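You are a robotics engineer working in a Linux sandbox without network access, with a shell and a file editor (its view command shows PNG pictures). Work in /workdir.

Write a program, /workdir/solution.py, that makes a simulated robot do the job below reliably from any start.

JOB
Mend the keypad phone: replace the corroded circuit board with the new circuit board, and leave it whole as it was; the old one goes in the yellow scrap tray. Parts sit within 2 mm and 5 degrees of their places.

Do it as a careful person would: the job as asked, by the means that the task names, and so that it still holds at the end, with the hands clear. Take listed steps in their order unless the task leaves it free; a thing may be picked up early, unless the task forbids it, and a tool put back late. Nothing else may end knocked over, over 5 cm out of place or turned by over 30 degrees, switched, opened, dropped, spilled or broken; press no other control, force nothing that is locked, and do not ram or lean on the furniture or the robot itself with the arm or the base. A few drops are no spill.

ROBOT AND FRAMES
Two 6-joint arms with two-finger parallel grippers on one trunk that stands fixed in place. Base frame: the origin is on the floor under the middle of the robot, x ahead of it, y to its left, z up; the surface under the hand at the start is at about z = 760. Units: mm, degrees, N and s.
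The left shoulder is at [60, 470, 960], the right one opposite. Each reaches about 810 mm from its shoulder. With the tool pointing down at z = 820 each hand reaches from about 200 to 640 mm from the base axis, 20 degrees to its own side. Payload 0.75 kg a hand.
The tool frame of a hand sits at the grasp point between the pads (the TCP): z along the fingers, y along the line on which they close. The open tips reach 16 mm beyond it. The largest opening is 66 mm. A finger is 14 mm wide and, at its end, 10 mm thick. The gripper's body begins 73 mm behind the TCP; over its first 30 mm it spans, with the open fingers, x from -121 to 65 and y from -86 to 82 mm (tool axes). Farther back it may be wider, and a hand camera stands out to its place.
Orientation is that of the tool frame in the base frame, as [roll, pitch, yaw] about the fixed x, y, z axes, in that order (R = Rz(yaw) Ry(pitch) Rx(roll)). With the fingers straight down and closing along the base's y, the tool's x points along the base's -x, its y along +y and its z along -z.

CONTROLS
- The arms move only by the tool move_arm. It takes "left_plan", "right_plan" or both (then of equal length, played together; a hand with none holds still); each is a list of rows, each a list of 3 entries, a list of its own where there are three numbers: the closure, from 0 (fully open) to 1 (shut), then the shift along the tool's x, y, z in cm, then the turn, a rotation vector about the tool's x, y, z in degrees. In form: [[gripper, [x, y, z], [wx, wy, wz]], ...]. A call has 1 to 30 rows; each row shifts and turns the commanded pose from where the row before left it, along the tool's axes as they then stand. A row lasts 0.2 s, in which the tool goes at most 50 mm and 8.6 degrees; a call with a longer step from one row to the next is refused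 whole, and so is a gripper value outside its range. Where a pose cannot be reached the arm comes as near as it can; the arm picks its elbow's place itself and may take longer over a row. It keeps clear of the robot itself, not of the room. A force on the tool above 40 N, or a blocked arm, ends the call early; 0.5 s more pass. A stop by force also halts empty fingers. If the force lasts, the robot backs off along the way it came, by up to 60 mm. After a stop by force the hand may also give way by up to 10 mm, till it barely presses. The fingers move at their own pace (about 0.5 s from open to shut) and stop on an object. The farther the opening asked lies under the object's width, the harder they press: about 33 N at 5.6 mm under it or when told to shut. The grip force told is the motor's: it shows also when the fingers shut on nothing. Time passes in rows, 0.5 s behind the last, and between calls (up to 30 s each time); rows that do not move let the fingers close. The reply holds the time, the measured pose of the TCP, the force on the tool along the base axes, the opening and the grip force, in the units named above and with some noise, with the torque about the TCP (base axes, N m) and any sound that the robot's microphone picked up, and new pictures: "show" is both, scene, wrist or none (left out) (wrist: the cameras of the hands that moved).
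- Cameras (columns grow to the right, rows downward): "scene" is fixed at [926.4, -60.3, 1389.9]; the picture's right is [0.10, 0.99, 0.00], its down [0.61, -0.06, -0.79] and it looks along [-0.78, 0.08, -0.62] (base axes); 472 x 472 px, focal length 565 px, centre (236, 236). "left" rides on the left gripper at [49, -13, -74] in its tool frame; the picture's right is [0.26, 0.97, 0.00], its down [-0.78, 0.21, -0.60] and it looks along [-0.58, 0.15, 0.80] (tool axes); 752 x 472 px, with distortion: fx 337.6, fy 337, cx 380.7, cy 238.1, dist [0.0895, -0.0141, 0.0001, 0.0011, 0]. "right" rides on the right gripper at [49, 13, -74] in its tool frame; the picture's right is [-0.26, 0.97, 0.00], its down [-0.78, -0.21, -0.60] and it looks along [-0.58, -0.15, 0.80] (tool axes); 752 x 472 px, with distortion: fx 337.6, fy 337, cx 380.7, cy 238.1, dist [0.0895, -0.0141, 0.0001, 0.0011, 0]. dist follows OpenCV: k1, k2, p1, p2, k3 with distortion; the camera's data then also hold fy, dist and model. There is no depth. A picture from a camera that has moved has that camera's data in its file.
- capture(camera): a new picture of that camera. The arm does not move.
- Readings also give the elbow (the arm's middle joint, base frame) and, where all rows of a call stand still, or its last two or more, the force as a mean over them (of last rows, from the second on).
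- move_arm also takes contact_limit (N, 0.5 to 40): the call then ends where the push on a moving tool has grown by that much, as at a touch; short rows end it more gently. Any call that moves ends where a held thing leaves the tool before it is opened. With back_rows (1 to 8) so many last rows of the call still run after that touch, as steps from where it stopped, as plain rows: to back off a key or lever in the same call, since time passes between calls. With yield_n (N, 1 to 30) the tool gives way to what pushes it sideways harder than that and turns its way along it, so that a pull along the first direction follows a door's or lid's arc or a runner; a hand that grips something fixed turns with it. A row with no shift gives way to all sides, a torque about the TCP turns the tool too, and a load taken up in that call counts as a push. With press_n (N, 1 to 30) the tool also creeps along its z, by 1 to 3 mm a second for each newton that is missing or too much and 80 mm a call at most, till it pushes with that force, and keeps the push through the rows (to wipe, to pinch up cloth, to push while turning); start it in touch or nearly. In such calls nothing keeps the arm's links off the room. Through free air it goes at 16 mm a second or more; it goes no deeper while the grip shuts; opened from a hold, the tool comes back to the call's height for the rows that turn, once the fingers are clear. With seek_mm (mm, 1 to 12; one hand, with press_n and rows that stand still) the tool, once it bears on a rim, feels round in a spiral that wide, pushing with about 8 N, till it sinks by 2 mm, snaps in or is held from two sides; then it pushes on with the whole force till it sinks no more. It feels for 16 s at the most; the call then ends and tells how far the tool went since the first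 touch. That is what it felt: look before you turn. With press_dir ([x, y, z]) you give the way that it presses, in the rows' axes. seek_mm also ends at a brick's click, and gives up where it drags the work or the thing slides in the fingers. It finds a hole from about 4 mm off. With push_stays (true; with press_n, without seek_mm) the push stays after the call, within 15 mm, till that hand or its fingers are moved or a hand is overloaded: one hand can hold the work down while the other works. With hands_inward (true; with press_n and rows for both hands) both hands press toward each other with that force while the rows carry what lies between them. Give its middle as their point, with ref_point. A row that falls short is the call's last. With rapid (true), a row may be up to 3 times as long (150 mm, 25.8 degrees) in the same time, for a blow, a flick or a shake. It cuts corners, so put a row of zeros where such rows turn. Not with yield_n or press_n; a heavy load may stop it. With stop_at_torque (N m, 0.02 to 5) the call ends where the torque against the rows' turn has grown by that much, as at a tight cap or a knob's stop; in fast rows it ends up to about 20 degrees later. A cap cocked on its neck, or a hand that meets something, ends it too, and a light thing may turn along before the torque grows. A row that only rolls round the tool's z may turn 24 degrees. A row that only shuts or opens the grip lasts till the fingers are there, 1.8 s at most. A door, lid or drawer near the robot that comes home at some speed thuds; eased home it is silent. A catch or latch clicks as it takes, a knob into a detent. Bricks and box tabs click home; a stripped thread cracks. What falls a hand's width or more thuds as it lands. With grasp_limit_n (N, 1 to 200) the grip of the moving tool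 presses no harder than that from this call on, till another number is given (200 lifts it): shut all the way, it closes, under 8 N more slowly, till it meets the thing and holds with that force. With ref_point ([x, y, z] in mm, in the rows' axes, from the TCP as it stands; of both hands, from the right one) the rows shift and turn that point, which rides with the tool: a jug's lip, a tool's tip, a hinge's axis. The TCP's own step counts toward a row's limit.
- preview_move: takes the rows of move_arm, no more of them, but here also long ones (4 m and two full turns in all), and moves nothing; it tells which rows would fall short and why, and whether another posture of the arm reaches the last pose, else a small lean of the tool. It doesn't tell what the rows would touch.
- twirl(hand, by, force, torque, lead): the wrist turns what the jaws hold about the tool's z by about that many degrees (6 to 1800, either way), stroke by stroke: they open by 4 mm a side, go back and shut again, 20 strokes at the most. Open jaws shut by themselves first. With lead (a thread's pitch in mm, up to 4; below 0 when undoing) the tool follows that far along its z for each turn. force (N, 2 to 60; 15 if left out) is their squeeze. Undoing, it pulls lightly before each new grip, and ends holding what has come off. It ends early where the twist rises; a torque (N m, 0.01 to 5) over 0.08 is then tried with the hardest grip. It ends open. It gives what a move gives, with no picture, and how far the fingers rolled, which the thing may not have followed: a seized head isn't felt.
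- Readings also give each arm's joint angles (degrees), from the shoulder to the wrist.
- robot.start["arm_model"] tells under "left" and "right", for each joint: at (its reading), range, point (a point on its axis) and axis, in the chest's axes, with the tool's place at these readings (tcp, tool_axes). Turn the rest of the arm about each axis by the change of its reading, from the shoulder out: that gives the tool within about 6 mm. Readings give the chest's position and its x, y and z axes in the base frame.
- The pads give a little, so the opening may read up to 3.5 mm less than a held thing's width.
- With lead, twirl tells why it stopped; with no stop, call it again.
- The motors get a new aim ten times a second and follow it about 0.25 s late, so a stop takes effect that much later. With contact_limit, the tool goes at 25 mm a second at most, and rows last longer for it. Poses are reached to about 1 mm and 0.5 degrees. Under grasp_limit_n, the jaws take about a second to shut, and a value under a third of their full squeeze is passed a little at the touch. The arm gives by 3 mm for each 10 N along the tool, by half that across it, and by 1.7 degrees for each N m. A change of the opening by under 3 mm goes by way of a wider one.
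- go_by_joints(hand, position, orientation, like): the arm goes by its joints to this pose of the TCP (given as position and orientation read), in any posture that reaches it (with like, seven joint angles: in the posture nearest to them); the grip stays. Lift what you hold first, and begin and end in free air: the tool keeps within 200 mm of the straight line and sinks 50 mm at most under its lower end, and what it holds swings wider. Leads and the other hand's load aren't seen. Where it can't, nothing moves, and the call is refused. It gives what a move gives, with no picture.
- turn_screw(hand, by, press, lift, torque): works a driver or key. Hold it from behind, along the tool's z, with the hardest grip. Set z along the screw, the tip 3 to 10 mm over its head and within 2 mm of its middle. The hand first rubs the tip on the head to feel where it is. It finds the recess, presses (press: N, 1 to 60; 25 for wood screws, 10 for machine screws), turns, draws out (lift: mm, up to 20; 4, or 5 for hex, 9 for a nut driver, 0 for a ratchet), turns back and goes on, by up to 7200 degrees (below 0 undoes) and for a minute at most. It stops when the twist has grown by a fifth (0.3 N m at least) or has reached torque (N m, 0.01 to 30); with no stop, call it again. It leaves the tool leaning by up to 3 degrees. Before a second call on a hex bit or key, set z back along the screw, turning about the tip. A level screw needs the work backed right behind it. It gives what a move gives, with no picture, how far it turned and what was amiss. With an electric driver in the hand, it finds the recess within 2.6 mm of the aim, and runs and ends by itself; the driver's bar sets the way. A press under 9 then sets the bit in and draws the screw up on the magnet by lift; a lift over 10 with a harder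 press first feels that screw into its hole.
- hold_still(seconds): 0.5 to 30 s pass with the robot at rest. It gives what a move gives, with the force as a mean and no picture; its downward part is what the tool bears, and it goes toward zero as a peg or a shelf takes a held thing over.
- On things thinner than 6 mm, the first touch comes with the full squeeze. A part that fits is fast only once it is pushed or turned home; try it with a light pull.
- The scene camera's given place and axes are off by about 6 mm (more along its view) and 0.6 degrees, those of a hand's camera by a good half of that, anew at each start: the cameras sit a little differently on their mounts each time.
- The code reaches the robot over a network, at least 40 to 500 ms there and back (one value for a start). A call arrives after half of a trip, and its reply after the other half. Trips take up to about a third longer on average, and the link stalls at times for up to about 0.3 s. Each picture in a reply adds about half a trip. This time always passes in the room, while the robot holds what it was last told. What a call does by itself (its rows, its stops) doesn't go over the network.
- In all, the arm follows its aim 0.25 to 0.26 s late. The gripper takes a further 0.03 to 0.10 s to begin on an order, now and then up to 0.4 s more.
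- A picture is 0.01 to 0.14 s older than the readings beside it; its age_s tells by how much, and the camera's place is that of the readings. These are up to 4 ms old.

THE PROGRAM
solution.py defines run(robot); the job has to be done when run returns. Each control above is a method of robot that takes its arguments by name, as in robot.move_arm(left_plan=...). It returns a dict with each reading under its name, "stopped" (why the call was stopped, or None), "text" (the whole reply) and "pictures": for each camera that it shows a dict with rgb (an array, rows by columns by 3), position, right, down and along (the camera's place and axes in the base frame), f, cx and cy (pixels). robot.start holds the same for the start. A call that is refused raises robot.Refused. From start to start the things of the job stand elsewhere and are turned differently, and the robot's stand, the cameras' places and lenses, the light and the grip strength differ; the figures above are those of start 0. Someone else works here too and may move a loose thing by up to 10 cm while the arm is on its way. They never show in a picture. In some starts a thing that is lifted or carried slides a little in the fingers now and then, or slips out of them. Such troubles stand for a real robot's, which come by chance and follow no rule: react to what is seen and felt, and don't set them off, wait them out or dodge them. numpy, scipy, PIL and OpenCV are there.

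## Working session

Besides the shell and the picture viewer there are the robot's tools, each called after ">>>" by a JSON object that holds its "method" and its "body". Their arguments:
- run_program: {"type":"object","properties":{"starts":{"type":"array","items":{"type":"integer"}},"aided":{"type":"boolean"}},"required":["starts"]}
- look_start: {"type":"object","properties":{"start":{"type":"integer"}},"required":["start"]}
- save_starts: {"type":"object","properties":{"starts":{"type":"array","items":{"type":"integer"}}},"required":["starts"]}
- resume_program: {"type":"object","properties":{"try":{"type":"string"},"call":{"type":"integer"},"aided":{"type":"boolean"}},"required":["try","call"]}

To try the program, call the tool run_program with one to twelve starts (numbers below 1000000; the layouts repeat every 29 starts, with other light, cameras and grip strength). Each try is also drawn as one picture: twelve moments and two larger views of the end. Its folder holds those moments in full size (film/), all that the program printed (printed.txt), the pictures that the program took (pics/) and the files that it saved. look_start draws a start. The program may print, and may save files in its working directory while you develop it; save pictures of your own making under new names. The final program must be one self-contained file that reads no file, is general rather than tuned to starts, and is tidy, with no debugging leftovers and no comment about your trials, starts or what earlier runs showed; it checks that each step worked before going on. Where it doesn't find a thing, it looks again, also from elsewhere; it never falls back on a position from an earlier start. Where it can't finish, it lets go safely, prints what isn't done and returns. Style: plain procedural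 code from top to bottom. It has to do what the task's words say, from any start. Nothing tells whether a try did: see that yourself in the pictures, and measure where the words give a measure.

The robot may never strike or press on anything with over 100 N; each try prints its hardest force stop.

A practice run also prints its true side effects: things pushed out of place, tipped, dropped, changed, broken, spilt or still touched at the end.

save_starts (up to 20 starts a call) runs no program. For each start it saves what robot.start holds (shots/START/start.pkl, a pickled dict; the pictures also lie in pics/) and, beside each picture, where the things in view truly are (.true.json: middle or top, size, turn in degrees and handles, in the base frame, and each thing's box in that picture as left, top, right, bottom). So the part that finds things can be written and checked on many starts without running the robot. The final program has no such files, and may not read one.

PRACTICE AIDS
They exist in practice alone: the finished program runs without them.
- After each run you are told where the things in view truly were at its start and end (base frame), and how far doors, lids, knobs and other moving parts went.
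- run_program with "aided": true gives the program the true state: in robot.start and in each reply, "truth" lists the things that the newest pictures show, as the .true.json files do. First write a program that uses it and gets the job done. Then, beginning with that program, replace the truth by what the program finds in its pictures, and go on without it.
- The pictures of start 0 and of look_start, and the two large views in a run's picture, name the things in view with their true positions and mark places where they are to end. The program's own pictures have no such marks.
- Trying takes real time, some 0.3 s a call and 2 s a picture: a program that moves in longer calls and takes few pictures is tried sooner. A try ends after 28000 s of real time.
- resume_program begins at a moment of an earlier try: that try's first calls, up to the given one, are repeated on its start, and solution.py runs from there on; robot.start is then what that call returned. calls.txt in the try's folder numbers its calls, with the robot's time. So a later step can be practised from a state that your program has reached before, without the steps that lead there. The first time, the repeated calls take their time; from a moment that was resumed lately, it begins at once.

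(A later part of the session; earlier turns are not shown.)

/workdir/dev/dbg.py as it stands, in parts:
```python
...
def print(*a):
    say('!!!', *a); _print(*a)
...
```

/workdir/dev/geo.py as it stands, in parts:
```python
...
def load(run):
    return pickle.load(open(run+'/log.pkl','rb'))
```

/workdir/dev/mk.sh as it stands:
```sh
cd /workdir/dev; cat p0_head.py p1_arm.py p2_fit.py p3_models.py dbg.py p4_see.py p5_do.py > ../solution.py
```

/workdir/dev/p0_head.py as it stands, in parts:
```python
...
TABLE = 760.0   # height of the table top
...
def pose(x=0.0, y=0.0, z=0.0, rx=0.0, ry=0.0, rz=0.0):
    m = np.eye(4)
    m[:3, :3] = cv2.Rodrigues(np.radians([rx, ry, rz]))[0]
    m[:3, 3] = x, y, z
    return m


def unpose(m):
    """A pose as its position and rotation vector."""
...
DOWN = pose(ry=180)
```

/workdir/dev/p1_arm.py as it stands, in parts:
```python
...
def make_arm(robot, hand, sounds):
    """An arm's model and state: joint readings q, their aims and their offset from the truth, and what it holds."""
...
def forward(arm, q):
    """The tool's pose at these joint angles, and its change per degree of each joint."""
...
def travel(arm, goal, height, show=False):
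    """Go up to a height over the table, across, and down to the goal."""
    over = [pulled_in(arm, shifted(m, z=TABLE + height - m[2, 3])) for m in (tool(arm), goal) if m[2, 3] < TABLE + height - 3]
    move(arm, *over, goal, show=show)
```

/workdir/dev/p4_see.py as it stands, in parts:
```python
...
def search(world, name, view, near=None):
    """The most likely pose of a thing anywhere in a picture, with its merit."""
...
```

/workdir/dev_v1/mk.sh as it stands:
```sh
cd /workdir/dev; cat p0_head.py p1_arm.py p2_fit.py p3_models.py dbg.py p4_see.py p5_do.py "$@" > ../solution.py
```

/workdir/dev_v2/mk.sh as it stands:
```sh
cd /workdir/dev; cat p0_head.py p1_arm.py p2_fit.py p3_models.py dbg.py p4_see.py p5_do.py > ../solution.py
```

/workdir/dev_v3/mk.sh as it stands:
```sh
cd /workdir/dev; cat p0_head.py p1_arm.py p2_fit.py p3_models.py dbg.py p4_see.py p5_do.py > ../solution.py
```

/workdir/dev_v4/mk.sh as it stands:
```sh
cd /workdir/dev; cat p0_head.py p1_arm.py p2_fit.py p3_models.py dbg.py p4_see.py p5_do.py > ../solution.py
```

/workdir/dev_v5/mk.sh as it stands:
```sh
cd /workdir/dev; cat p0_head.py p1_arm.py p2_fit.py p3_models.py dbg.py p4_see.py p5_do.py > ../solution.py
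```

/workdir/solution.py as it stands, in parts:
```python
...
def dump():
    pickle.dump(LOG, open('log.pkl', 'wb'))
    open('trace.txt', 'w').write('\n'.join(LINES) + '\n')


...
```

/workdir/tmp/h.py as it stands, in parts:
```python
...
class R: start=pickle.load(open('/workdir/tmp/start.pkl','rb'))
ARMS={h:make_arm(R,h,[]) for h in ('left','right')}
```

```bash
cd /workdir; cat dev/p2_fit.py dev/p3_models.py
```

```text
# ---------------------------------------------------------------- fitting solids to a picture's edges

COLOURS = dict(table=(138, 88, 80), plate=(190, 190, 190), plate_side=(125, 120, 118), blue=(95, 118, 168),
               blue_side=(65, 78, 114), dark=(62, 60, 58), grey=(128, 128, 126), grey_side=(70, 70, 70), black=(25, 25, 28),
               green=(75, 155, 95), white=(238, 238, 234), steel=(185, 185, 188), sky=(120, 175, 235), yellow=(225, 185, 50),
               red=(242, 125, 112), mould=(175, 192, 155), hidden=(0, 0, 0))
PAINT = {name: k for k, name in enumerate(COLOURS)}
RGB = np.array(list(COLOURS.values()), float)
CHANNELS = np.array([[0.58, 0.58, 0.58], [1.6, -1.6, 0], [-0.9, -0.9, 1.8]])   # brightness, red to green, yellow to blue


def rect(x0, x1, y0, y1, radius=0.0):
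    centres = [(x1 - radius, y0 + radius), (x1 - radius, y1 - radius), (x0 + radius, y1 - radius), (x0 + radius, y0 + radius)]
    if not radius:
        return np.array(centres, float)
    arcs = np.radians(90 * np.arange(-1, 3)[:, None] + np.linspace(0, 90, 5))
    return np.vstack([np.c_[x + radius * np.cos(a), y + radius * np.sin(a)] for (x, y), a in zip(centres, arcs)])


def disc(x, y, radius):
    angles = np.arange(10) * np.pi / 5
    return np.c_[x + radius * np.cos(angles), y + radius * np.sin(angles)]


def edge(a, b, spacing=2.5):
    """Points along a line, each with the line's direction."""
    count = max(1, round(norm(b - a) / spacing))
    return np.c_[a + np.outer((np.arange(count) + 0.5) / count, b - a), np.tile((b - a) / norm(b - a), (count, 1))]


def prism(outline, z0, z1, top, side=None, edges=True):
    """A convex solid: its planes, their paints and points on its edges."""
    ends = np.roll(outline, -1, 0)
    normals = (ends - outline)[:, ::-1] * [1, -1] / norm(ends - outline, axis=1)[:, None]
    walls = np.c_[normals, np.zeros(len(outline)), (normals * outline).sum(1)]
    levels = [z1, z0] if z1 - z0 > 0.5 else [z1]
    points = np.vstack([edge(np.r_[a, z], np.r_[b, z]) for a, b in zip(outline, ends) for z in levels])
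    return dict(planes=np.vstack([[0, 0, 1, z1], [0, 0, -1, -z0], walls]), edges=points if edges else points[:0],
                paints=np.array([PAINT[top]] + [PAINT[side or top]] * (len(outline) + 1)))


def fingers(gap, paint='hidden'):
    """The two fingers as solids in the tool frame."""
    solids = []
    for side in (-1, 1):
        flip, out = np.array([1, side, 1]), np.array([0, gap / 2, 0])
        tip = (np.array([[8, 0, 16.6], [8, 0.8, 16.6], [-2.15, 0.8, 16.6], [-2.15, 0, 16.6]]) + out) * flip
        root = (np.array([[17.4, 4.2, -29.7], [17.4, 21.2, -29.7], [-18.1, 21.2, -29.7], [-18.1, 4.2, -29.7]]) + out) * flip
        planes = np.unique(ConvexHull(np.vstack([tip, tip + 1.8 * (root - tip)])).equations.round(6), axis=0) * [1, 1, 1, -1]
        points = np.vstack([edge(tip[0], tip[3], 1.0), edge(tip[1], tip[1] + 0.8 * (root[1] - tip[1]), 1.4),
                            edge(tip[3], tip[3] + 1.2 * (root[3] - tip[3]), 1.4)])
        solids.append(dict(planes=planes, paints=np.full(len(planes), PAINT[paint]), edges=points))
    return solids


def project(pic, points):
    """The pixels of points in the camera's frame."""
    x, y = points[..., 0] / points[..., 2], points[..., 1] / points[..., 2]
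    k1, k2, p1, p2, k3 = pic.get('dist', np.zeros(5))
    r2 = x * x + y * y
    radial = 1 + r2 * (k1 + r2 * (k2 + r2 * k3))
    u = pic['f'] * (x * radial + 2 * p1 * x * y + p2 * (r2 + 2 * x * x)) + pic['cx'] - 0.5
    v = pic.get('fy', pic['f']) * (y * radial + p1 * (r2 + 2 * y * y) + 2 * p2 * x * y) + pic['cy'] - 0.5
    return np.stack([u, v], -1)


def rays(pic, pixels):
    """The lines of sight of pixels, at unit depth."""
    lens = np.array([[pic['f'], 0, pic['cx'] - 0.5], [0, pic.get('fy', pic['f']), pic['cy'] - 0.5], [0, 0, 1]])
    flat = cv2.undistortPoints(np.asarray(pixels, float).reshape(-1, 1, 2), lens, np.array(pic.get('dist', np.zeros(5)), float))
    return np.c_[flat.reshape(-1, 2), np.ones(len(flat))]


def cast(bodies, directions):
    """Depth and paint of the first solid that each camera ray meets."""
    depth, paint = np.full(len(directions), 1e9), np.zeros(len(directions), int)
    for solids, seen in bodies:
        origin, local = inv(seen)[:3, 3], directions @ seen[:3, :3]
        for solid in solids:
            normals = solid['planes'][:, :3]
            rate = local @ normals.T
            rate[np.abs(rate) < 1e-9] = 1e-9
            crossing = (solid['planes'][:, 3] - normals @ origin) / rate
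            entry = np.where(rate < 0, crossing, -1e9)
            near = entry.max(1)
            hit = (near < np.where(rate > 0, crossing, 1e9).min(1)) & (near > 0) & (near < depth)
            depth[hit], paint[hit] = near[hit], solid['paints'][entry[hit].argmax(1)]
    return depth, paint


def visible_edges(pic, solids, seen, front, behind):
    """Edge points that show a change of colour: place, pixel, normal and that change."""
    edges = np.vstack([solid['edges'] for solid in solids])
    points = apply(seen, edges[:, :3])
    index = np.flatnonzero((points[:, 2] > 15) & (norm(points[:, :2], axis=1) < 1.5 * points[:, 2]))
    pixels = project(pic, points[index])
    shown = ((pixels > 4) & (pixels < np.array(pic['rgb'].shape[1::-1]) - 5)).all(1)
    index, pixels = index[shown], pixels[shown]
    if len(index) == 0:
        return edges[index, :3], pixels, pixels, edges[index, :3]
    along = project(pic, points[index] + 0.1 * edges[index, 3:] @ seen[:3, :3].T) - pixels
    normals = along[:, ::-1] * [-1, 1] / (norm(along, axis=1)[:, None] + 1e-12)
    probes = np.vstack([pixels + gap * normals for gap in (-2.2, -0.3, 0.3, 2.2)])
    directions = rays(pic, probes)
    depth, paint = cast([(solids, seen), *front], directions)
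    paint[depth > 1e8] = cast(behind, directions[depth > 1e8])[1]
    depth, paint = depth.reshape(4, -1), paint.reshape(4, -1)
    change, step = (RGB[paint[3]] - RGB[paint[0]]) @ CHANNELS.T, (RGB[paint[2]] - RGB[paint[1]]) @ CHANNELS.T
    part = (step * change).sum(1) / ((change ** 2).sum(1) + 1e-9)
    keep = (np.abs(depth[1:3].min(0) - points[index, 2]) < 1.5) & (paint != PAINT['hidden']).all(0) & (np.abs(part - 1) < 0.35)
    return edges[index[keep], :3], pixels[keep], normals[keep], change[keep]


def edge_strength(pic, pixels, normals, change, span):
    """How strongly the picture changes in the expected way, in half pixels along each normal."""
    steps = np.arange(-span - 3, span + 3.01, 0.5)
    image, profile = pic['rgb'].astype(np.float32), 0
    for aside in (-1.5, 0, 1.5):
        middles = pixels + aside * normals[:, ::-1] * [1, -1]
        at = (middles[:, None] + steps[:, None] * normals[:, None]).astype(np.float32)
        profile = profile + cv2.remap(image, at[..., 0], at[..., 1], cv2.INTER_LINEAR, borderMode=cv2.BORDER_REPLICATE) / 3
    gradient = 2 * gaussian_filter1d(profile @ CHANNELS.T, 1.6, axis=1, order=1)[:, 6:-6]
    strength = (gradient * (change / norm(change, axis=1)[:, None])[:, None]).sum(2).clip(0)
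    return steps[6:-6], strength * (strength / (norm(gradient, axis=2) + 1e-6)) ** 2


def nearest_peaks(steps, strength, centre, width):
    """Along each normal, the strongest edge near the expected place, and whether there is one."""
    peak = (strength >= maximum_filter1d(strength, 3, axis=1)) & (strength > 2.0)
    peak[:, [0, -1]] = False
    score = peak * np.sqrt(strength) * np.exp(-0.5 * ((steps - centre[:, None]) / width) ** 2)
    k = score.argmax(1).clip(1, len(steps) - 2)
    a, b, c = (strength[np.arange(len(k)), k + d] for d in (-1, 0, 1))
    return steps[k] + (0.25 * (a - c) / np.minimum(a - 2 * b + c, -1e-6)).clip(-0.5, 0.5), score.max(1) > 1e-3


def fit(pic, solids, guess, spread, front=(), behind=(), pivot=np.eye(4), reaches=(24, 8, 4, 3)):
    """Fit a body's pose in the camera's frame; spread is the doubt of the guess along and about the pivot's axes."""
    random, seen, prior = np.random.default_rng(0), guess, np.array(spread, float) ** -2
    for span in reaches:
        points, pixels, normals, change = visible_edges(pic, solids, seen, front, behind)
        if len(points) < 12:
            return dict(seen=guess, score=0.0)
        steps, strength = edge_strength(pic, pixels, normals, change, span)
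        nudged = [project(pic, apply(seen @ pivot @ pose(*d) @ inv(pivot), points)) for d in 0.01 * np.eye(6)]
        jac = 100 * ((np.array(nudged) - pixels) * normals).sum(2).T
        moved, step = unpose(inv(guess @ pivot) @ seen @ pivot), np.zeros(6)
        if span > 5:
            ridges = strength.clip(0, 12) / 12 * (strength >= maximum_filter1d(strength, 5, axis=1))
            cloud = inv(np.diag(prior) + jac.T @ jac / len(jac) / (span / 2) ** 2)
            for blur in np.geomspace(span / 5, 1, 5):
                reward = np.pad((5 * blur * gaussian_filter1d(ridges, 2 * blur, axis=1)).clip(0, 1), ((0, 0), (1, 1)))
                tries = random.multivariate_normal(step, cloud, 1200)
                slots = np.rint(2 * (tries @ jac.T + span) + 1).astype(int).clip(0, len(steps) + 1)
                score = reward[np.arange(len(jac)), slots].mean(1) - 0.005 * (tries + moved) ** 2 @ prior
                best = tries[np.argsort(-score)[:30]]
                step, cloud = best.mean(0), 1.5 * np.cov(best.T) + 0.05 * cloud
        for width in (2.0, 1.5, 1.0, 1.0):
            found, ok = nearest_peaks(steps, strength, jac @ step, width)
            weight = ok * (1 - ((found - jac @ step) / (2 * width)) ** 2).clip(0) ** 2 / 4
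            information = (jac.T * weight) @ jac + np.diag(prior)
            step = np.linalg.solve(information, (jac.T * weight) @ found - prior * moved)
        seen = seen @ pivot @ pose(*step) @ inv(pivot)
    good = ok & (np.abs(found - jac @ step) < 1.2)
    return dict(seen=seen, share=good.mean(), dbg=dict(P=points, uv=pixels + normals * found[:, None], nrm=normals, good=good, ok=ok, e=found - jac @ step), score=good.sum() / (len(good) + 10))  #DBG
    return dict(seen=seen, score=good.sum() / (len(good) + 10))


def likeness(pic, thing, seen, front, behind):
    """How well the colours on and round a thing agree with the picture, and how much of it the picture shows."""
    length, width, height = thing['size']
    xs, ys = np.linspace(-1, 1, 30) * (length / 2 + 10), np.linspace(-1, 1, 18) * (width / 2 + 10)
    points = apply(seen, np.stack(np.meshgrid(xs, ys, [height]), -1).reshape(-1, 3))
    points = points[(points[:, 2] > 15) & (norm(points[:, :2], axis=1) < 1.5 * points[:, 2])]
    pixels, directions = project(pic, points).round().astype(int), points / points[:, 2:]
    depth, paint = cast([(thing['solids'], seen), *front], directions)
    paint[depth > 1e8] = cast(behind, directions[depth > 1e8])[1]
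    shown = ((pixels >= 0) & (pixels < pic['rgb'].shape[1::-1])).all(1) & (paint != PAINT['hidden'])
    if shown.sum() < 20:
        return 0.0, 0.0
    expected, found = RGB[paint[shown]] @ CHANNELS.T, pic['rgb'][pixels[shown, 1], pixels[shown, 0]] @ CHANNELS.T
    expected, found = expected - expected.mean(0), found - found.mean(0)
    return (expected * found).sum() / (norm(expected) * norm(found) + 1), shown.sum() / (len(xs) * len(ys))


def unfold(pic, camera, xs, ys, z, blind=()):
    """The picture laid out on a level plane (rows along x), and which cells it truly shows."""
    grid = np.stack(np.meshgrid(xs, ys, [z], indexing='ij'), -1)[:, :, 0]
    points = apply(inv(camera), grid)
    known = norm(points[..., :2], axis=2) < 1.4 * points[..., 2]
    points[~known] = 0, 0, 1
    pixels = project(pic, points).astype(np.float32)
    known &= ((pixels > 1) & (pixels < np.array(pic['rgb'].shape[1::-1]) - 2)).all(2)
    known[known] = cast(blind, points[known] / points[known, 2:])[0] > 1e8
    image = cv2.remap(cv2.blur(pic['rgb'], (3, 3)), pixels[..., 0], pixels[..., 1], cv2.INTER_LINEAR)
    return image.astype(np.float32), cv2.erode(known.astype(np.uint8), np.ones((5, 5))) > 0


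def likely_places(pic, camera, thing, foot, blind, near, radius, cell=2.5, count=4):
    """Places on a level plane where the picture is most like the thing seen from above."""
    extent = np.abs(np.vstack([solid['edges'] for solid in thing['solids']])).max(0)
    xs, ys = (np.arange(-int(side / cell + 4), int(side / cell + 4) + 1) * cell for side in extent[:2])
    grid = np.stack(np.meshgrid(xs / 1e4, ys / 1e4, [1.0], indexing='ij'), -1).reshape(-1, 3)
    paints = cast([(thing['solids'], pose(z=1e4, rx=180))], grid * [1, -1, 1])[1].reshape(len(xs), len(ys))
    pattern = cv2.GaussianBlur((RGB[paints] @ CHANNELS.T).astype(np.float32), (0, 0), 0.7)
    xs, ys = np.arange(120, 740, cell), np.arange(-650, 650, cell)
    image, known = unfold(pic, camera, xs, ys, foot + extent[2] / 2, blind)
    if known.sum() < 500:
        return []
    left, top, columns, rows = cv2.boundingRect(known.astype(np.uint8))
    down, across = slice(max(top - 12, 0), top + rows + 12), slice(max(left - 12, 0), left + columns + 12)
    xs, ys, image, known = xs[down], ys[across], image[down, across], known[down, across]
    image[~known] = np.median(image[known], 0)
    image = (image @ CHANNELS.T).astype(np.float32)
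    best, angle = np.zeros(known.shape), np.zeros(known.shape)
    size = int(norm(pattern.shape[:2])) // 2 * 2 + 1
    for yaw in range(0, 180, 10):
        turn = cv2.getRotationMatrix2D((pattern.shape[1] // 2, pattern.shape[0] // 2), yaw, 1)
        turn[:, 2] += size // 2 - np.array(pattern.shape[1::-1]) // 2
        kernel = cv2.warpAffine(pattern - pattern.mean((0, 1)), turn, (size, size))
        area = cv2.warpAffine(np.ones(pattern.shape[:2], np.float32), turn, (size, size))
        spread = cv2.filter2D((image ** 2).sum(2), -1, area) - (cv2.filter2D(image, -1, area) ** 2).sum(2) / area.sum()
        for half in (0, 180):
            match = sum(cv2.filter2D(image[..., k], -1, np.rot90(kernel[..., k], half // 90).copy()) for k in range(3))
            score = match / norm(kernel) / np.sqrt(spread.clip(0) + 0.1 * norm(kernel) ** 2)
            angle[score > best], best = yaw + half, np.maximum(score, best)
    if near is not None:
        best *= np.hypot(xs[:, None] - near[0, 3], ys - near[1, 3]) < radius
    rows, columns = np.nonzero((best == maximum_filter(best, 13)) & (best > 0.35))
    order = np.argsort(-best[rows, columns])[:count]
    return [pose(xs[i], ys[j], foot, rz=angle[i, j]) for i, j in zip(rows[order], columns[order])]


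# ---------------------------------------------------------------- the things (x along them, z up from their foot)

def board(paint, shield):
    outline = np.array([[54.1, -13], [54.1, 21.15], [-54.1, 21.15], [-54.1, -21.15], [45.9, -21.15]])
    solids = [prism(outline, 0, 1.5, paint), prism(disc(42.9, 0, 4), 1.5, 4, 'dark'),
              prism(rect(-27.65, -3.75, -20, 20), 1.5, 4.55, shield, paint),
              prism(rect(2.3, 32.15, -20, 20), 1.5, 4.55, shield, paint)]
    return dict(size=(108, 42, 5), seat=pose(0, 0, 26), grips=(-20, -12, 12, 20, 28), tips=-1.0, gap=48, solids=solids)


# Of a part: seat is its pose in the holder, grips are the places along it where it may be taken, tips is the fingertips'
# height then and gap their opening; presses are the points at which it is pressed into its catches.
THINGS = {
    'holder': dict(size=(118, 52, 26), solids=[
        prism(rect(-74.7, 74.7, -47.6, 47.6), 0, 10.7, 'plate', 'plate_side'),
        prism(rect(-58.75, 58.75, -25.7, 25.7, 7), 20.2, 25.05, 'blue', 'blue_side'),
        prism(rect(-49.8, 4.8, -19.2, 19.2), 25.05, 25.1, 'white'), prism(rect(9.7, 47.6, -18.2, 18.2), 25.05, 25.1, 'white'),
        *[prism(rect(x - 5.35, x + 5.35, -16.7, 16.7), 10.7, 22.2, 'dark') for x in (-64.45, 64.45)],
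        *[prism(disc(x, y, 2.8), 22.2, 22.5, 'steel') for x in (-64.9, 64.9) for y in (-10, 10)]]),
    'tray': dict(size=(150, 85, 22), solids=[prism(rect(-75, 75, -42.7, 42.7, 8.4), 9, 22, 'yellow')], walls=[
        prism(rect(*sides), 0, 22, 'yellow')
        for sides in ((-75, -70, -43, 43), (70, 75, -43, 43), (-75, 75, -43, -38), (-75, 75, 38, 43))]),
    'rest': dict(size=(120, 64, 5), solids=[
        prism(rect(-60, 60, -32, 32), 0, 4, 'sky'), prism(rect(-45, 45, -13, 13), 4, 11, 'sky')]),
    'cover': dict(size=(119, 53, 8), seat=pose(0, 0, 34), grips=(-18, 0, 18), tips=1.7, gap=64,
                  presses=((0, 8.1), (-32, 8.1), (30, 8.1)), solids=[
        prism(rect(-59.5, 59.5, -26.4, 26.4, 7.3), 0, 8.1, 'blue', 'blue_side'),
        prism(rect(37.7, 47.3, -5, 5), 8.1, 8.15, 'black')]),
    'battery': dict(size=(62, 40, 7.5), seat=pose(-16.6, 0, 34), grips=(0,), tips=1.6, gap=50, solids=[
        prism(rect(-30.8, 30.8, -19.8, 19.8), 0, 7.45, 'white'), prism(rect(21.9, 29.6, -19, 19), 7.45, 7.5, 'red')]),
    'frame': dict(size=(118, 52, 7), seat=pose(0, 0, 26.5), grips=(-18, 0, 18), tips=1.8, gap=63,
                  presses=((-2, 7), (-30, 7), (38, 11)), solids=[
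        prism(rect(-59, 59, -25.65, 25.65, 7), 0, 7, 'grey', 'grey_side'), prism(rect(24, 54, -23, 23), 7, 11, 'grey'),
        prism(rect(-37.4, -3.4, -14.9, 14.9), 7, 7.05, 'white'), prism(rect(2.25, 6.6, -18, 18), 7, 7.05, 'red')]),
    'old board': board('mould', 'mould'),
    'new board': board('green', 'white')}


def phone(parts):
    """The holder and the parts that are seated in it, as one thing."""
    solids, (length, width, height) = list(THINGS['holder']['solids']), THINGS['holder']['size']
    for name in parts:
        shift = THINGS[name]['seat'][:3, 3]
        height = max(height, shift[2] + THINGS[name]['size'][2])
        for solid in THINGS[name]['solids']:
            planes = solid['planes'] + np.outer(solid['planes'][:, :3] @ shift, [0, 0, 0, 1])
            solids.append(dict(solid, planes=planes, edges=solid['edges'] + np.r_[shift, 0, 0, 0]))
    return dict(size=(length, width, height), solids=solids)


def corners(name, place, margin=0):
    x, y = np.array(THINGS[name]['size'][:2]) / 2 + margin
    return apply(place, np.c_[rect(-x, x, -y, y), np.zeros(4)])
```

```bash
cd /workdir; cat tmp/h.py tmp/sub.py tmp/lp.py tmp/v1.py tmp/m.py tmp/snd.sh; ls shots | head -40; ls runs/041_start105 runs/041_start89
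```

```text
exec(open('/workdir/dev/off.py').read())
import glob,json,time
FITS=[]
def say(*a): pass
exec(open('/workdir/dev/p4_see.py').read())
def entry(l):
    w=dict(places=dict(l['places']),seated=list(l['seated']),lost={},missed=[])
    riders={'fingers':(fingers(l['reading'][l['hand']+'_opening']),inv(l['mount']))}
    if l['holds']: riders[l['holds']]=THINGS[l['holds']]['solids'],inv(l['mount'])@l['held']
    return w,(picof(l),l['tool']@l['mount'],riders)
def entries(pat):
    for f in sorted(glob.glob('/workdir/runs/%s/log.pkl'%pat)):
        for k,l in enumerate(pickle.load(open(f,'rb'))):
            if l['reading'].get('pictures') and picof(l) is not None: yield f.split('/')[-2],k,l
exec(open('/workdir/dev/p5_do.py').read())
class R: start=pickle.load(open('/workdir/tmp/start.pkl','rb'))
ARMS={h:make_arm(R,h,[]) for h in ('left','right')}
def sub(path, old, new):
    s=open(path).read(); assert s.count(old)==1, (s.count(old), old); open(path,'w').write(s.replace(old,new))
def redef(path, name, new):
    import re
    s=open(path).read(); i=s.index('def %s('%name); m=re.search(r'\n\n\n(?=\S)',s[i:]); j=i+m.start() if m else len(s.rstrip())
    open(path,'w').write(s[:i]+new.strip('\n')+s[j:])
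P0,P1,P2,P3,P4,P5=['/workdir/dev/%s.py'%n for n in ('p0_head','p1_arm','p2_fit','p3_models','p4_see','p5_do')]
exec(open('/workdir/tmp/h.py').read())
def loadpic(run,k):
    p=glob.glob('/workdir/runs/%s/pics/%03d_*.png'%(run,k))[-1][:-4]
    d=json.load(open(p+'.json')); d['rgb']=cv2.imread(p+'.png')[:,:,::-1].copy()
    u,_,vt=np.linalg.svd(np.c_[d['right'],d['down'],d['along']]); eye=pose(*d['position']); eye[:3,:3]=u@vt
    return d,eye,p.split('_')[-1]
exec(open('/workdir/dev/off.py').read())
L=pickle.load(open('/workdir/runs/%s/log.pkl'%sys.argv[1],'rb'))
ks=[int(a) for a in sys.argv[2:]]
ims=[draw(picof(L[k]),[f for n,f in L[k]['fits']][-3:],sc=1) for k in ks]
mont(ims,2,labels=['%d %s'%(k,L[k]['tag']) for k in ks])
import cv2,numpy as np,sys,glob
run=sys.argv[1]; ims=[]
for k in sys.argv[2:]:
    im=cv2.imread(glob.glob('/workdir/runs/%s/pics/%03d_*.png'%(run,int(k)))[0]); im=cv2.copyMakeBorder(im,0,0,0,752-im.shape[1],cv2.BORDER_CONSTANT)
    im=cv2.resize(im,(500,314),interpolation=cv2.INTER_AREA); cv2.putText(im,k,(5,20),0,.6,(0,255,255),2); ims.append(im)
while len(ims)%3: ims.append(ims[0]*0)
cv2.imwrite('/workdir/tmp/a.png',np.vstack([np.hstack(ims[i:i+3]) for i in range(0,len(ims),3)]))
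for d in /workdir/runs/$1_start*; do echo -n "$(basename $d): "; grep -E "heard|PLAN|!!!|slid" $d/trace.txt | sed -E 's/PLAN (.)[a-z]* ?(board)? (.)[a-z]* (.).*(direct|table).*/\1\3\4/; s/ *heard: //; s/ [0-9]+$//; s/.*left the tool.*/SLIP/; s/.*slid.*/SLIDE/; s/!!! The phone is mended.*/OK/; s/!!! (.*)/[\1]/' | tr '\n' ' '; grep check $d/trace.txt | tail -1 | sed -E 's/.*cover ([0-9.]+ \[.*)/\1/'; done | cut -c1-330
0
1
10
11
12
13
14
15
16
17
18
19
2
20
21
22
23
24
25
26
27
28
29
3
30
31
4
5
6
7
8
9
runs/041_start105:
calls.txt
film.png
printed.txt
solution.py
trace.txt

runs/041_start89:
calls.txt
film.png
printed.txt
solution.py
trace.txt
```

```bash
cd /workdir; grep -n -E "PLAN|spot|!!!|base|slid|touch" runs/041_start105/trace.txt | cut -c1-170 | head -60; sed -n '/PLAN old board tray right/,+16p' runs/041_start105/trace.txt | head -24 | cut -c1-190; tail -30 runs/041_start105/calls.txt | cut -c1-200
```

```text
6:PLAN cover aside left 0 0 table 4.8 short 0.0
7:base left [6.6 4.9 0. ] holder [350.5  51.6 760.    0.    0.   -0.5]
18:spot [445. 325.] -14.999999999999998
25:PLAN battery aside left 0 0 table 4.1 short 0.0
32:spot [265. 175.] 0.0
38:PLAN frame aside left 0 0 table 4.2 short 0.0
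46:spot [452.5 412.5] -14.999999999999998
54:PLAN old board tray left -12 0 table 4.5 short 0.0
64:spot [232.5  17.5] 90.0
70:PLAN old board tray right -12 0 direct 1.1 short 0.0
71:base right [ 21.7 -10.5   0. ] holder [350.5  51.6 760.    0.    0.   -0.5]
91:!!! the fingers do not get round the old board
92:PLAN old board tray right -20 0 direct 0.6 short 0.0
110:!!! the fingers do not get round the old board
111:PLAN old board tray right 12 0 direct 0.9 short 0.0
129:!!! the fingers do not get round the old board
130:PLAN old board tray right 20 0 direct 1.3 short 0.0
133:108  379 l touch  [236.6   5.1 816.5   0.1   0.1 -69.9] F [ 1.  1. -1.] o 66.1   old 0.95/0.86 old 0.92/0.84 [235.   14.9 759.3  -0.2   0.1  90.2] shift [ -0. -25.   
134:109  384 l touch  [ 2.  -1.6 -0.8  0.1 -0.4  0. ] F [-1. -1.  4.] o 19.3 stopped in row 8 (  
135:110  388 l slid   [ 1.5  2.4 -0.8  0.1 -0.4 -0.1] F [0. 2. 7.] o 19.7   
136:PLAN old board tray right -12 0 direct 1.0 short 0.0
154:!!! the fingers do not get round the old board
155:PLAN old board tray right 12 0 direct 0.5 short 0.0
173:!!! the fingers do not get round the old board
174:PLAN old board tray right -20 0 direct 0.6 short 0.0
178:!!! the right hand was stopped: stopped in row 1 (right hand): the arm was blocked (arm near the robot's body); the commanded pose is now the measured one
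179:PLAN old board tray right 20 0 direct 0.9 short 0.0
182:150  466 r touch  [243.6  -0.6 820.2  -0.2   0.   71.3] F [0. 0. 0.] o 65.9   old 0.91/0.86 old 0.93/0.79 [238.4  -8.5 760.1   0.7  -0.1  90.2] shift [ 0. 25.  0.]
183:151  472 r touch  [-1.8 -1.2 -1.4  0.   0.6 -0.2] F [-1.  0.  3.] o 19.6 stopped in row 17   
184:152  475 r slid   [ 0.8 -2.4 -1.   0.1 -0.2  0.2] F [-1. -4.  5.] o 19.1   
185:PLAN old board tray right -12 0 direct 0.5 short 0.0
187:PLAN old board tray right 28 180 direct 5.2 short 2.4
189:PLAN old board tray right -12 0 direct 0.6 short 0.0
192:157  507 l touch  [242.   11.6 817.4   0.1  -0.1 -69.2] F [ 0. -1.  0.] o 66.1   old 0.94/0.87 old 0.92/0.87 [240.9  20.9 759.7  -0.2  -0.1  90.5] shift [ -6.5 -24.1 
193:158  514 l touch  [ 2.9 -0.3 -0.8  0.2 -0.6 -0.1] F [-1.  0.  4.] o 19.4 stopped in row 3 (  
194:159  517 l slid   [ 2.4  2.3 -1.3  0.1 -0.3  0. ] F [2. 0. 8.] o 19.2   
195:PLAN old board tray right -12 0 direct 1.0 short 0.0
213:!!! the fingers do not get round the old board
214:PLAN old board tray right -20 0 direct 0.6 short 0.0
232:!!! the fingers do not get round the old board
233:PLAN old board tray right 12 0 direct 0.6 short 0.0
251:!!! the fingers do not get round the old board
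252:PLAN old board tray right 20 0 direct 1.0 short 0.0
255:213  610 r touch  [241.6   2.8 820.   -0.1   0.1  71.6] F [ 0.  0. -1.] o 66.1   old 0.89/0.87 old 0.93/0.80 [237.8  -3.8 760.2   0.7  -0.1  90.8] shift [ 0. 25.  0.]
256:214  618 r touch  [-3.6 -1.3 -1.4  0.1  1.7  0.1] F [ 0. -1.  2.] o 20.0 stopped in row 2 (  
257:215  622 r slid   [ 1.  -2.  -1.   0.  -0.2  0. ] F [ 0. -1.  6.] o 20.0   
258:PLAN old board tray right -12 0 direct 0.6 short 0.0
261:218  638 l touch  [242.8  18.4 817.3   0.   -0.1 -68.9] F [0. 0. 0.] o 65.8   old 0.94/0.87 old 0.92/0.87 [241.3  28.  759.7  -0.2   0.   90.7] shift [ -6.5 -24.1   0
262:219  643 l touch  [ 2.4 -0.5 -1.   0.  -0.7  0. ] F [ 1. -1.  3.] o 19.1 stopped in row 8 (  
263:220  646 l slid   [ 1.1  3.4 -1.   0.2 -0.2  0. ] F [0. 1. 6.] o 19.1   
264:PLAN old board tray right -12 0 direct 1.0 short 0.0
282:!!! the fingers do not get round the old board
283:PLAN old board tray right -20 0 direct 0.6 short 0.0
301:!!! the fingers do not get round the old board
302:PLAN old board tray right 12 0 direct 0.8 short 0.0
320:!!! the fingers do not get round the old board
321:PLAN old board tray right 20 0 direct 1.2 short 0.0
324:274  747 l touch  [239.4  -2.6 816.9   0.2   0.3 -70.1] F [ 0. -1.  0.] o 66.0   old 0.94/0.87 old 0.92/0.86 [237.9   6.9 759.4  -0.2   0.1  90.8] shift [ 0. 25.  0.]
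325:275  752 l touch  [ 1.1 -0.6 -1.2  0.1 -0.3 -0.1] F [-1.  1.  2.] o 20.1 stopped in row 9 (  
326:276  755 l slid   [ 4.5 -2.4 -0.8  0.1 -1.   0.1] F [ 2. -4.  7.] o 20.2   
PLAN old board tray right -12 0 direct 1.1 short 0.0
base right [ 21.7 -10.5   0. ] holder [350.5  51.6 760.    0.    0.   -0.5]
 53  289 r adjust [332.4   3.4 934.5   2.5   4.8  61.2] F [-3. -4. -2.] o 65.8   hol 0.83/0.68 hol 0.83/0.68 [ 0.   0.  -0.3  4.6  2.5 -0.2]
 54  293 r adjust [336.8  20.2 869.8  -0.5   0.7  63.1] F [ 1. -1.  0.] o 65.8   hol 0.75/0.63 hol 0.75/0.63 [-0.2  0.4 -1.1  4.7  3.3 -0.4]
 55  300 r look   [-31.2   2.8  81.3  -0.1   0.8   0. ] F [2. 5. 0.] o 48.1   old 0.91/0.81 old board moved 3 slope 0.3
 56  302 r take24 [-6.5 -0.8 36.5 -0.3  0.4 -0.1] F [-1. -4.  1.] o 48.1   old 0.91/0.79 
 57  303 r take9  [-6.1 -0.9 36.6 -0.4  0.4 -0.1] F [-1. -4.  0.] o 48.1   old 0.91/0.78 
 58  304 r take9  [-5.7 -0.9 36.5 -0.4  0.3 -0.1] F [-1. -4.  1.] o 48.1   old 0.89/0.79 
 59  305 r take9  [-5.4 -0.9 36.6 -0.4  0.2 -0.1] F [-2. -3.  1.] o 48.1   old 0.89/0.78 
 60  306 r take9  [-5.1 -1.  36.6 -0.4  0.2 -0.1] F [-1. -4.  0.] o 48.1   old 0.88/0.78 
 61  307 r take9  [-4.9 -1.  36.6 -0.5  0.2 -0.1] F [-1. -4.  0.] o 48.1   old 0.88/0.77 
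 62  308 r take9  [-4.6 -1.  36.7 -0.5  0.2 -0.1] F [ 0. -3.  1.] o 48.1   old 0.88/0.78 
 63  309 r take9  [-4.4 -1.  36.7 -0.5  0.1 -0.1] F [-1. -3.  2.] o 48.1   old 0.89/0.78 
 64  310 r take9  [-4.2 -1.  36.7 -0.5  0.1 -0.1] F [ 0. -2.  1.] o 48.1   old 0.89/0.79 
 65  311 r take9  [-4.1 -1.  36.7 -0.5  0.1 -0.1] F [ 0. -2.  1.] o 48.1   old 0.89/0.79 
 66  312 r take9  [-3.9 -1.  36.6 -0.5  0.1 -0.1] F [ 0. -2.  0.] o 48.1   old 0.88/0.78 
 67  314 r take9  [-3.8 -1.  36.5 -0.6  0.1 -0.1] F [-1. -3.  1.] o 48.1   old 0.87/0.79 
PLAN old board tray right -20 0 direct 0.6 short 0.0
 72  322 r look   [-33.8   1.8  85.6  -0.1   0.8  -0.1] F [-1. -1.  0.] o 48.1   old 0.88/0.80 old board moved 1 slope 0.4
 73  324 r take24 [-2.8 -0.9 35.5 -0.2  0.2  0. ] F [-1. -4.  0.] o 48.1   old 0.90/0.79 
 74  325 r take9  [-2.4 -0.9 35.6 -0.3  0.2  0.1] F [ 0. -5.  0.] o 48.1   old 0.90/0.78 
 75  326 r take0  [-2.1 -0.9 35.7 -0.3  0.2  0.1] F [-2. -5.  1.] o 48.1   old 0.89/0.78 
 76  327 r take0  [-1.8 -0.9 35.8 -0.3  0.2  0.1] F [-1. -4.  0.] o 48.1   old 0.90/0.79 
 77  328 r take0  [-1.6 -0.9 35.9 -0.3  0.1  0.1] F [-1. -4.  0.] o 48.1   old 0.90/0.78 
325 733.6 s move_arm
326 739.9 s move_arm
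327 743.2 s move_arm
328 746.9 s move_arm
329 749.3 s move_arm
330 752.2 s move_arm
331 755.3 s move_arm
332 757.3 s move_arm
333 762.1 s move_arm
334 766.3 s move_arm
335 768.9 s move_arm
336 770.9 s move_arm
337 771.9 s move_arm
338 773.0 s move_arm
339 774.0 s move_arm
340 775.1 s move_arm
341 776.1 s move_arm
342 777.2 s move_arm
343 778.2 s move_arm
344 779.2 s move_arm
345 780.3 s move_arm
346 781.3 s move_arm
347 782.4 s move_arm
348 784.2 s move_arm
349 785.3 s move_arm
350 786.4 s move_arm
351 788.8 s move_arm
352 790.3 s move_arm
353 791.7 s move_arm
354 796.3 s move_arm
```

```bash
cd /workdir; grep -n -B8 -A8 "slipped" runs/041_start89/trace.txt | cut -c1-210 | head -90; python -c "
exec(open('/workdir/tmp/h.py').read())
print(ARMS['left']['points'].round(), ARMS['left']['range'])
print(R.start.keys())
"
```

```text
15-  5   82 l look   [-39.8   4.2  83.4   0.2   0.3   0. ] F [-1.  1. -1.] o 66.1   hol 0.96/0.86 cover moved 0 slope 0.0
16-  6   86 l take24 [-1.7 -5.  22.1  0.3  0.1  0. ] F [-1.  2. -1.] o 66.1   hol 0.96/0.85 
17-  7   88 l take9  [ 0.6 -1.1  8.5  0.1 -0.1 -0.1] F [ 0.  0. -1.] o 66.1   hol 0.96/0.83 
18-  8   90 l take0  [ 0.3 -0.3 -0.3  0.2  0.1 -0.1] F [ 2. -2.  0.] o 66.1   hol 0.95/0.82 
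19-  9   92 l grip   [359.9  68.3 812.3   0.3   0.   -8.1] F [ 1. -2.  1.] o 52.7   
20-    heard: pop 94
21- 10   94 l lift   [359.3  69.3 828.7   0.4   0.1  -8.1] F [-2.  2. -1.] o 52.7   cov 0.92/0.74 [ 0.8  0.1 -1.2  0.4  0.1 -0. ]
22-spot [450.  297.5] -14.999999999999998
23:!!! the cover has slipped
24:!!! the cover has slipped
25- 11  113 l lower  [-0.7 -1.2 41.1 -0.4  0.3  0. ] F [ 1. -1.  5.] o 52.7 stopped in row 13   cov 0.51/0.32 cov 0.45/0.33 cov 0.32/0.56 cov 0.33/0.45 cov 0.30/0.61 cov 0.50/0.31 cov 0.52/0.31 cov 0.31/0.62 co
26- 12  114 l lower  [-0.7 -1.2 41.1 -0.4  0.3  0. ] F [0. 0. 5.] o 52.7 stopped in row 3 (  
27- 13  116 l lower  [-1.  -1.5 41.1 -0.5  0.4 -0.1] F [0. 1. 5.] o 52.7 stopped in row 2 (  
28-PLAN cover aside left 0 0 table 4.4 short 0.7
29- 14  134 l survey [ 399.2  324.2 1001.2   -0.4   -0.4  -27.8] F [2. 0. 0.] o 64.5   
30- 15  145 l look   [-33.4  15.1  82.3  -5.3  -0.6   0. ] F [-2.  4. -1.] o 64.5   cov 0.63/0.70 cover moved 5 slope 5.5
31- 16  148 l take24 [-3.5 -3.3 23.5  0.6 -1.7 -0.7] F [-1.  1. -1.] o 64.5   cov 0.65/0.54 
32- 17  150 l take9  [-0.7 -0.6 10.1  0.1  0.1  0. ] F [-2.  1.  0.] o 64.5   cov 0.58/0.52 
--
40- 21  188 l survey [ 393.3  324.9 1004.    -0.7   -0.3  -28.5] F [0. 0. 1.] o 64.5   
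41- 22  198 l look   [-33.7  12.   75.8  -4.8   0.5  -0.4] F [ 1. -1.  0.] o 64.5   cov 0.64/0.67 cover moved 6 slope 5.5
42- 23  202 l take24 [-2.2 -7.4 24.8  0.7 -1.3 -0.6] F [-1.  0. -1.] o 64.5   cov 0.67/0.57 
43- 24  204 l take9  [-0.6 -2.7 10.3  0.1  0.1  0.4] F [-1.  1.  0.] o 64.5   cov 0.61/0.54 
44- 25  206 l take0  [ 1.  -0.9  1.7  0.4  0.   0.2] F [-2.  2.  1.] o 64.5   cov 0.61/0.52 
45- 26  208 l grip   [365.7  85.8 820.6   3.4   3.   69.3] F [-2.  3.  0.] o 52.3   
46- 27  210 l lift   [365.4  86.5 834.9   3.8   3.   69.3] F [-1.  2. -1.] o 52.3   cov 0.52/0.26 cov 0.58/0.28 cov 0.58/0.28 [5.4 0.3 0.1 5.9 0.9 1. ]
47-spot [442.5 305. ] -14.999999999999998
48:!!! the cover has slipped
49:!!! the cover has slipped
50- 28  227 l lower  [-1.  -2.4 41.4 -1.   0.4  0.3] F [0. 0. 3.] o 52.3 stopped in row 15   cov 0.50/0.16 cov 0.41/0.26 cov 0.33/0.70 cov 0.31/0.49 cov 0.34/0.66 cov 0.51/0.20 cov 0.36/0.34 cov 0.37/0.67 cov 0
51- 29  228 l lower  [-1.2 -2.7 41.4 -1.1  0.5  0.3] F [-1.  0.  3.] o 52.3 stopped in row 3 (  
52- 30  230 l lower  [-1.4 -3.  41.4 -1.2  0.5  0.3] F [-1. -1.  3.] o 52.3 stopped in row 2 (  
53-PLAN cover aside left 0 0 table 4.4 short 1.0
54- 31  246 l survey [ 392.   329.5 1002.2   -0.8   -0.4  -27.6] F [ 0.  1. -1.] o 63.6   
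55- 32  256 l look   [-37.2  16.4  81.9  -4.3   0.4  -0.5] F [ 2. -2.  1.] o 63.6   cov 0.65/0.71 cover moved 9 slope 4.7
56- 33  259 l take24 [-1.2 -4.8 25.1  0.4 -0.3 -0.2] F [0. 1. 0.] o 63.6   cov 0.65/0.53 
57-!!! the cover is not where it was
--
65- 38  312 l look   [-38.5  -2.8  79.9   2.6  -1.5  -0.1] F [-2.  2. -1.] o 63.6   cov 0.82/0.88 cover moved 3 slope 3.5
66- 39  314 l take24 [-2.2 -1.3 22.9 -0.3  0.6 -0.1] F [-2.  3.  0.] o 63.6   cov 0.84/0.90 
67- 40  316 l take0  [1.  2.  0.3 0.4 0.3 0.1] F [ 3. -3. -1.] o 63.6   cov 0.82/0.85 
68- 41  318 l take0  [ 1.1  0.2 -0.7 -0.1  0.1  0.1] F [1. 0. 0.] o 63.6   cov 0.82/0.85 
69- 42  319 l grip   [ 365.1   77.8  819.1   -0.9    3.8 -109.7] F [ 1. -1.  0.] o 52.4   
70- 43  322 l lift   [ 365.4   77.4  834.4   -0.9    3.8 -109.7] F [ 2. -2.  0.] o 52.4   cov 0.80/0.83 [ 1.  -0.  -0.7 -0.4  0.1  0.2]
71-spot [435. 305.] -14.999999999999998
72- 44  324 l carry  [-0.4  1.2  1.8  0.1 -0.2  0. ] F [-1.  1.  0.] o 52.4   cov 0.83/0.87 [-17.    0.1  19.   -0.5  -0.    0.2]
73:!!! the cover has slipped
74- 45  336 l carry  [-0.7 -0.6  1.5 -0.1 -0.2  0. ] F [-2.  2.  0.] o 52.4   cov 0.58/0.71 cov 0.58/0.71 cov 0.58/0.71 cov 0.33/0.55 cov 0.35/0.47 cov 0.59/0.70 [-16.9   0.1  19.1  -0.5   0.1   0.1]
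75- 46  338 l carry  [ 2.   0.2  0.8  0.3 -0.2  0. ] F [ 0.  0. -1.] o 52.4   cov 0.64/0.68 [-16.9   0.2  18.9  -0.6   0.1   0.2]
76- 47  344 l carry  [ 1.  -1.6  2.3  0.  -0.3  0.1] F [ 0.  0. -1.] o 52.4   cov 0.83/0.81 [-16.9   0.3  18.8  -1.    0.1   0.1]
77- 48  346 l lower  [ 2.3 -2.3  3.2 -0.2 -0.6  0.2] F [0. 0. 4.] o 52.4 stopped in row 10   
78- 49  354 l look   [ 34.   -2.6  55.1  -0.3  -2.  179.8] F [ 0.  2. -1.] o 64.5   cov 0.90/0.89 cover moved 1 slope 1.3
79-PLAN battery aside left 0 0 table 4.2 short 0.0
80- 50  364 l survey [ 381.1  407.9 1000.3   -0.1   -0.2  -15.9] F [-1.  0. -2.] o 64.5   
81- 51  374 l survey [415.  241.5 997.8   0.4   0.3 -36.8] F [-2.  2. -2.] o 64.5   
[[  59.  471.  912.]
 [  59.  471.  960.]
 [ 165.  328. 1209.]
 [ 284.  168. 1207.]
 [ 343.   87. 1205.]
 [ 343.   89. 1101.]] [[-175.  175.]
 [-104.   70.]
 [   2.  178.]
 [-175.  175.]
 [-105.  126.]
 [-175.  175.]]
dict_keys(['stopped', 'text', 'time', 'left_position', 'left_orientation', 'left_ft_force', 'left_wrist_torque', 'left_opening', 'left_gripper_force', 'left_joint angles', 'left_elbow', 'right_position', 'right_orientation', 'right_ft_force', 'right_wrist_torque', 'right_opening', 'right_gripper_force', 'right_joint angles', 'right_elbow', 'chest position', 'chest axes', 'arm_model'])
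```

```bash
cd /workdir; cp -r dev dev_v6; cat > dev/e15.py <<'EOF'


def run(robot):
    import pickle
    out = {}
    arms = {h: make_arm(robot, h, []) for h in ('left', 'right')}
    for arm in arms.values():
        travel(arm, pose(290, 330 * arm['side'], TABLE + 260) @ DOWN, 150)
    first = True
    for hand, arm in arms.items():
        for y in (-100, 0, 100, 200, 300):
            for yaw in range(-180, 180, 30):
                here = forward(arm, arm['aim'])[0]
                goals = [pose(340, y * arm['side'], 900, rz=yaw) @ DOWN] + [pose(x, y * arm['side'], 776, rz=yaw) @ DOWN for x in range(340, 130, -10)]
                rows, last = [], here
                for g in goals:
                    s = unpose(inv(last) @ g); rows.append([0.0, (s[:3] / 10).tolist(), s[3:].tolist()]); last = g
                try:
                    r = robot.preview_move(**{hand + '_plan': rows})
                    out[hand, y, yaw] = r['text']
                    if first: print(r); first = False
                except robot.Refused as e:
                    out[hand, y, yaw] = 'REFUSED ' + str(e)
    pickle.dump(out, open('pv.pkl', 'wb'))
EOF
cat dev/p0_head.py dev/p1_arm.py dev/e15.py > solution.py
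```

```text
(no output)
```

>>> {"method": "run_program", "body": {"starts": [0]}}

```text
start 0: the program ran to its end; ended at 67 s after 122 calls; force stops 0; side effects: none; picture: runs/042_start0/film.png
truly, at the start (base frame, mm): new circuit board middle [463.0, 187.0, 765.0], turned 151.0 degrees; inner frame middle [350.0, -50.0, 792.0], turned -90.0 degrees; blue back cover middle [350.0, -50.0, 798.0], turned -90.0 degrees; yellow scrap tray top [350.0, -215.0, 764.0], turned -90.0 degrees; board rest middle [431.0, 101.0, 765.0], turned -63.0 degrees; keypad phone holder middle [350.0, -50.0, 774.0], turned -90.0 degrees; yellow scrap tray middle [350.0, -215.0, 771.0], turned -90.0 degrees; spare battery middle [565.0, -110.0, 763.0], turned -90.0 degrees; charging plug middle [423.0, -380.0, 763.0], turned -90.0 degrees; spare battery middle [565.0, -175.0, 763.0], turned -90.0 degrees; spare battery middle [565.0, -240.0, 763.0], turned -90.0 degrees; phone with a flat battery middle [550.0, -310.0, 764.0], turned 90.0 degrees
truly, at the end (base frame, mm): new circuit board middle [463.0, 187.0, 765.0], turned 151.0 degrees; inner frame middle [350.0, -50.0, 792.0], turned -90.0 degrees; blue back cover middle [350.0, -50.0, 798.0], turned -90.0 degrees; yellow scrap tray top [350.0, -215.0, 764.0], turned -90.0 degrees; yellow scrap tray middle [350.0, -215.0, 771.0], turned -90.0 degrees; charging plug middle [423.0, -380.0, 763.0], turned -90.0 degrees; charging cable middle [391.0, -463.0, 763.0]; phone with a flat battery middle [550.0, -310.0, 764.0], turned 90.0 degrees; board rest middle [431.0, 101.0, 765.0], turned -63.0 degrees; keypad phone holder middle [350.0, -50.0, 774.0], turned -90.0 degrees; spare battery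 middle [565.0, -240.0, 763.0], turned -90.0 degrees; spare battery middle [565.0, -175.0, 763.0], turned -90.0 degrees; bench charger middle [490.0, -610.0, 777.0], turned -90.0 degrees; spare battery middle [565.0, -110.0, 763.0], turned -90.0 degrees
{'stopped': None, 'text': 'left hand would fall short: row 1, 2, 3, 4, 5, 6, 7, 8, 9, 10, 11, 12, 13, 14, 15, 16, 17, 18, 19, 20, 21, 22 (row 1: joint 6 at its end (1 is at the shoulder); short by 157.0 mm and 63.0 degrees; no clear posture reaches the last pose from here)', 'left hand would fall short': 'row 1, 2, 3, 4, 5, 6, 7, 8, 9, 10, 11, 12, 13, 14, 15, 16, 17, 18, 19, 20, 21, 22 (row 1: joint 6 at its end (1 is at the shoulder); short by 157.0 mm and 63.0 degrees; no clear posture reaches the last pose from here)', 'pictures': {}}
```

```bash
cd /workdir; sh dev/mk.sh; python - <<'EOF'
import pickle,re,collections
o=pickle.load(open('runs/042_start0/pv.pkl','rb'))
c=collections.Counter()
for hand in ('left','right'):
  print(hand, list(range(-180,180,30)))
  for y in (-100,0,100,200,300):
    row=[]
    for yaw in range(-180,180,30):
        t=o[hand,y,yaw]
        m=re.search(r'row ([\d, ]+) \(row (\d+): ([^;]*);',t)
        if m:
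            r=int(m.group(2)); why=m.group(3); c[why]+=1
            row.append('%4s%s'%(340-10*(r-2) if r>1 else '--', 'B' if 'body' in why else 'j' if 'joint' in why else '?'))
        else: row.append('  ok ')
    print('%5d'%y,' '.join(row))
print(c)
print(o['right',0,90]); print(o['right',0,0]); print(o['left',300,0])
EOF
```

```text
left [-180, -150, -120, -90, -60, -30, 0, 30, 60, 90, 120, 150]
 -100   --j   --?   --?   --?   --?   --?   --?   --?   --?   --?   --?   --j
    0   --j  220B  230B  230B  230B  220B  190B  220B  230B  230B   --j   --j
  100   --j  220B  230B  230B  230B  220B  190B  220B  230B  230B  290j   --j
  200   --j  220B  230B  230B  230B  220B  190B  220B  230B  230B  230B   --j
  300   --j  220B  230B  230B  230B  220B  190B  220B  230B  230B  230B   --j
right [-180, -150, -120, -90, -60, -30, 0, 30, 60, 90, 120, 150]
 -100   --j   --j   --?   --?   --?   --?   --?   --?   --?   --?   --?   --?
    0   --j   --j   --j  220B  230B  220B  190B  220B  230B  220B  230B  220B
  100   --j   --j  290j  220B  230B  220B  190B  220B  230B  220B  230B  220B
  200   --j   --j  230B  220B  230B  220B  190B  220B  230B  220B  230B  220B
  300   --j   --j  230B  220B  230B  220B  190B  220B  230B  220B  230B  220B
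Counter({"the arm would meet the robot's body": 76, 'joint 6 at its end (1 is at the shoulder)': 24, 'the arm is stretched': 20})
right hand would fall short: row 14, 15, 16, 17, 18, 19, 20, 21, 22 (row 14: the arm would meet the robot's body; short by 13.0 mm and 0.0 degrees; no clear posture reaches the last pose from here)
right hand would fall short: row 17, 18, 19, 20, 21, 22 (row 17: the arm would meet the robot's body; short by 10.0 mm and 0.0 degrees; no clear posture reaches the last pose from here)
left hand would fall short: row 17, 18, 19, 20, 21, 22 (row 17: the arm would meet the robot's body; short by 12.0 mm and 0.0 degrees; no clear posture reaches the last pose from here)
```

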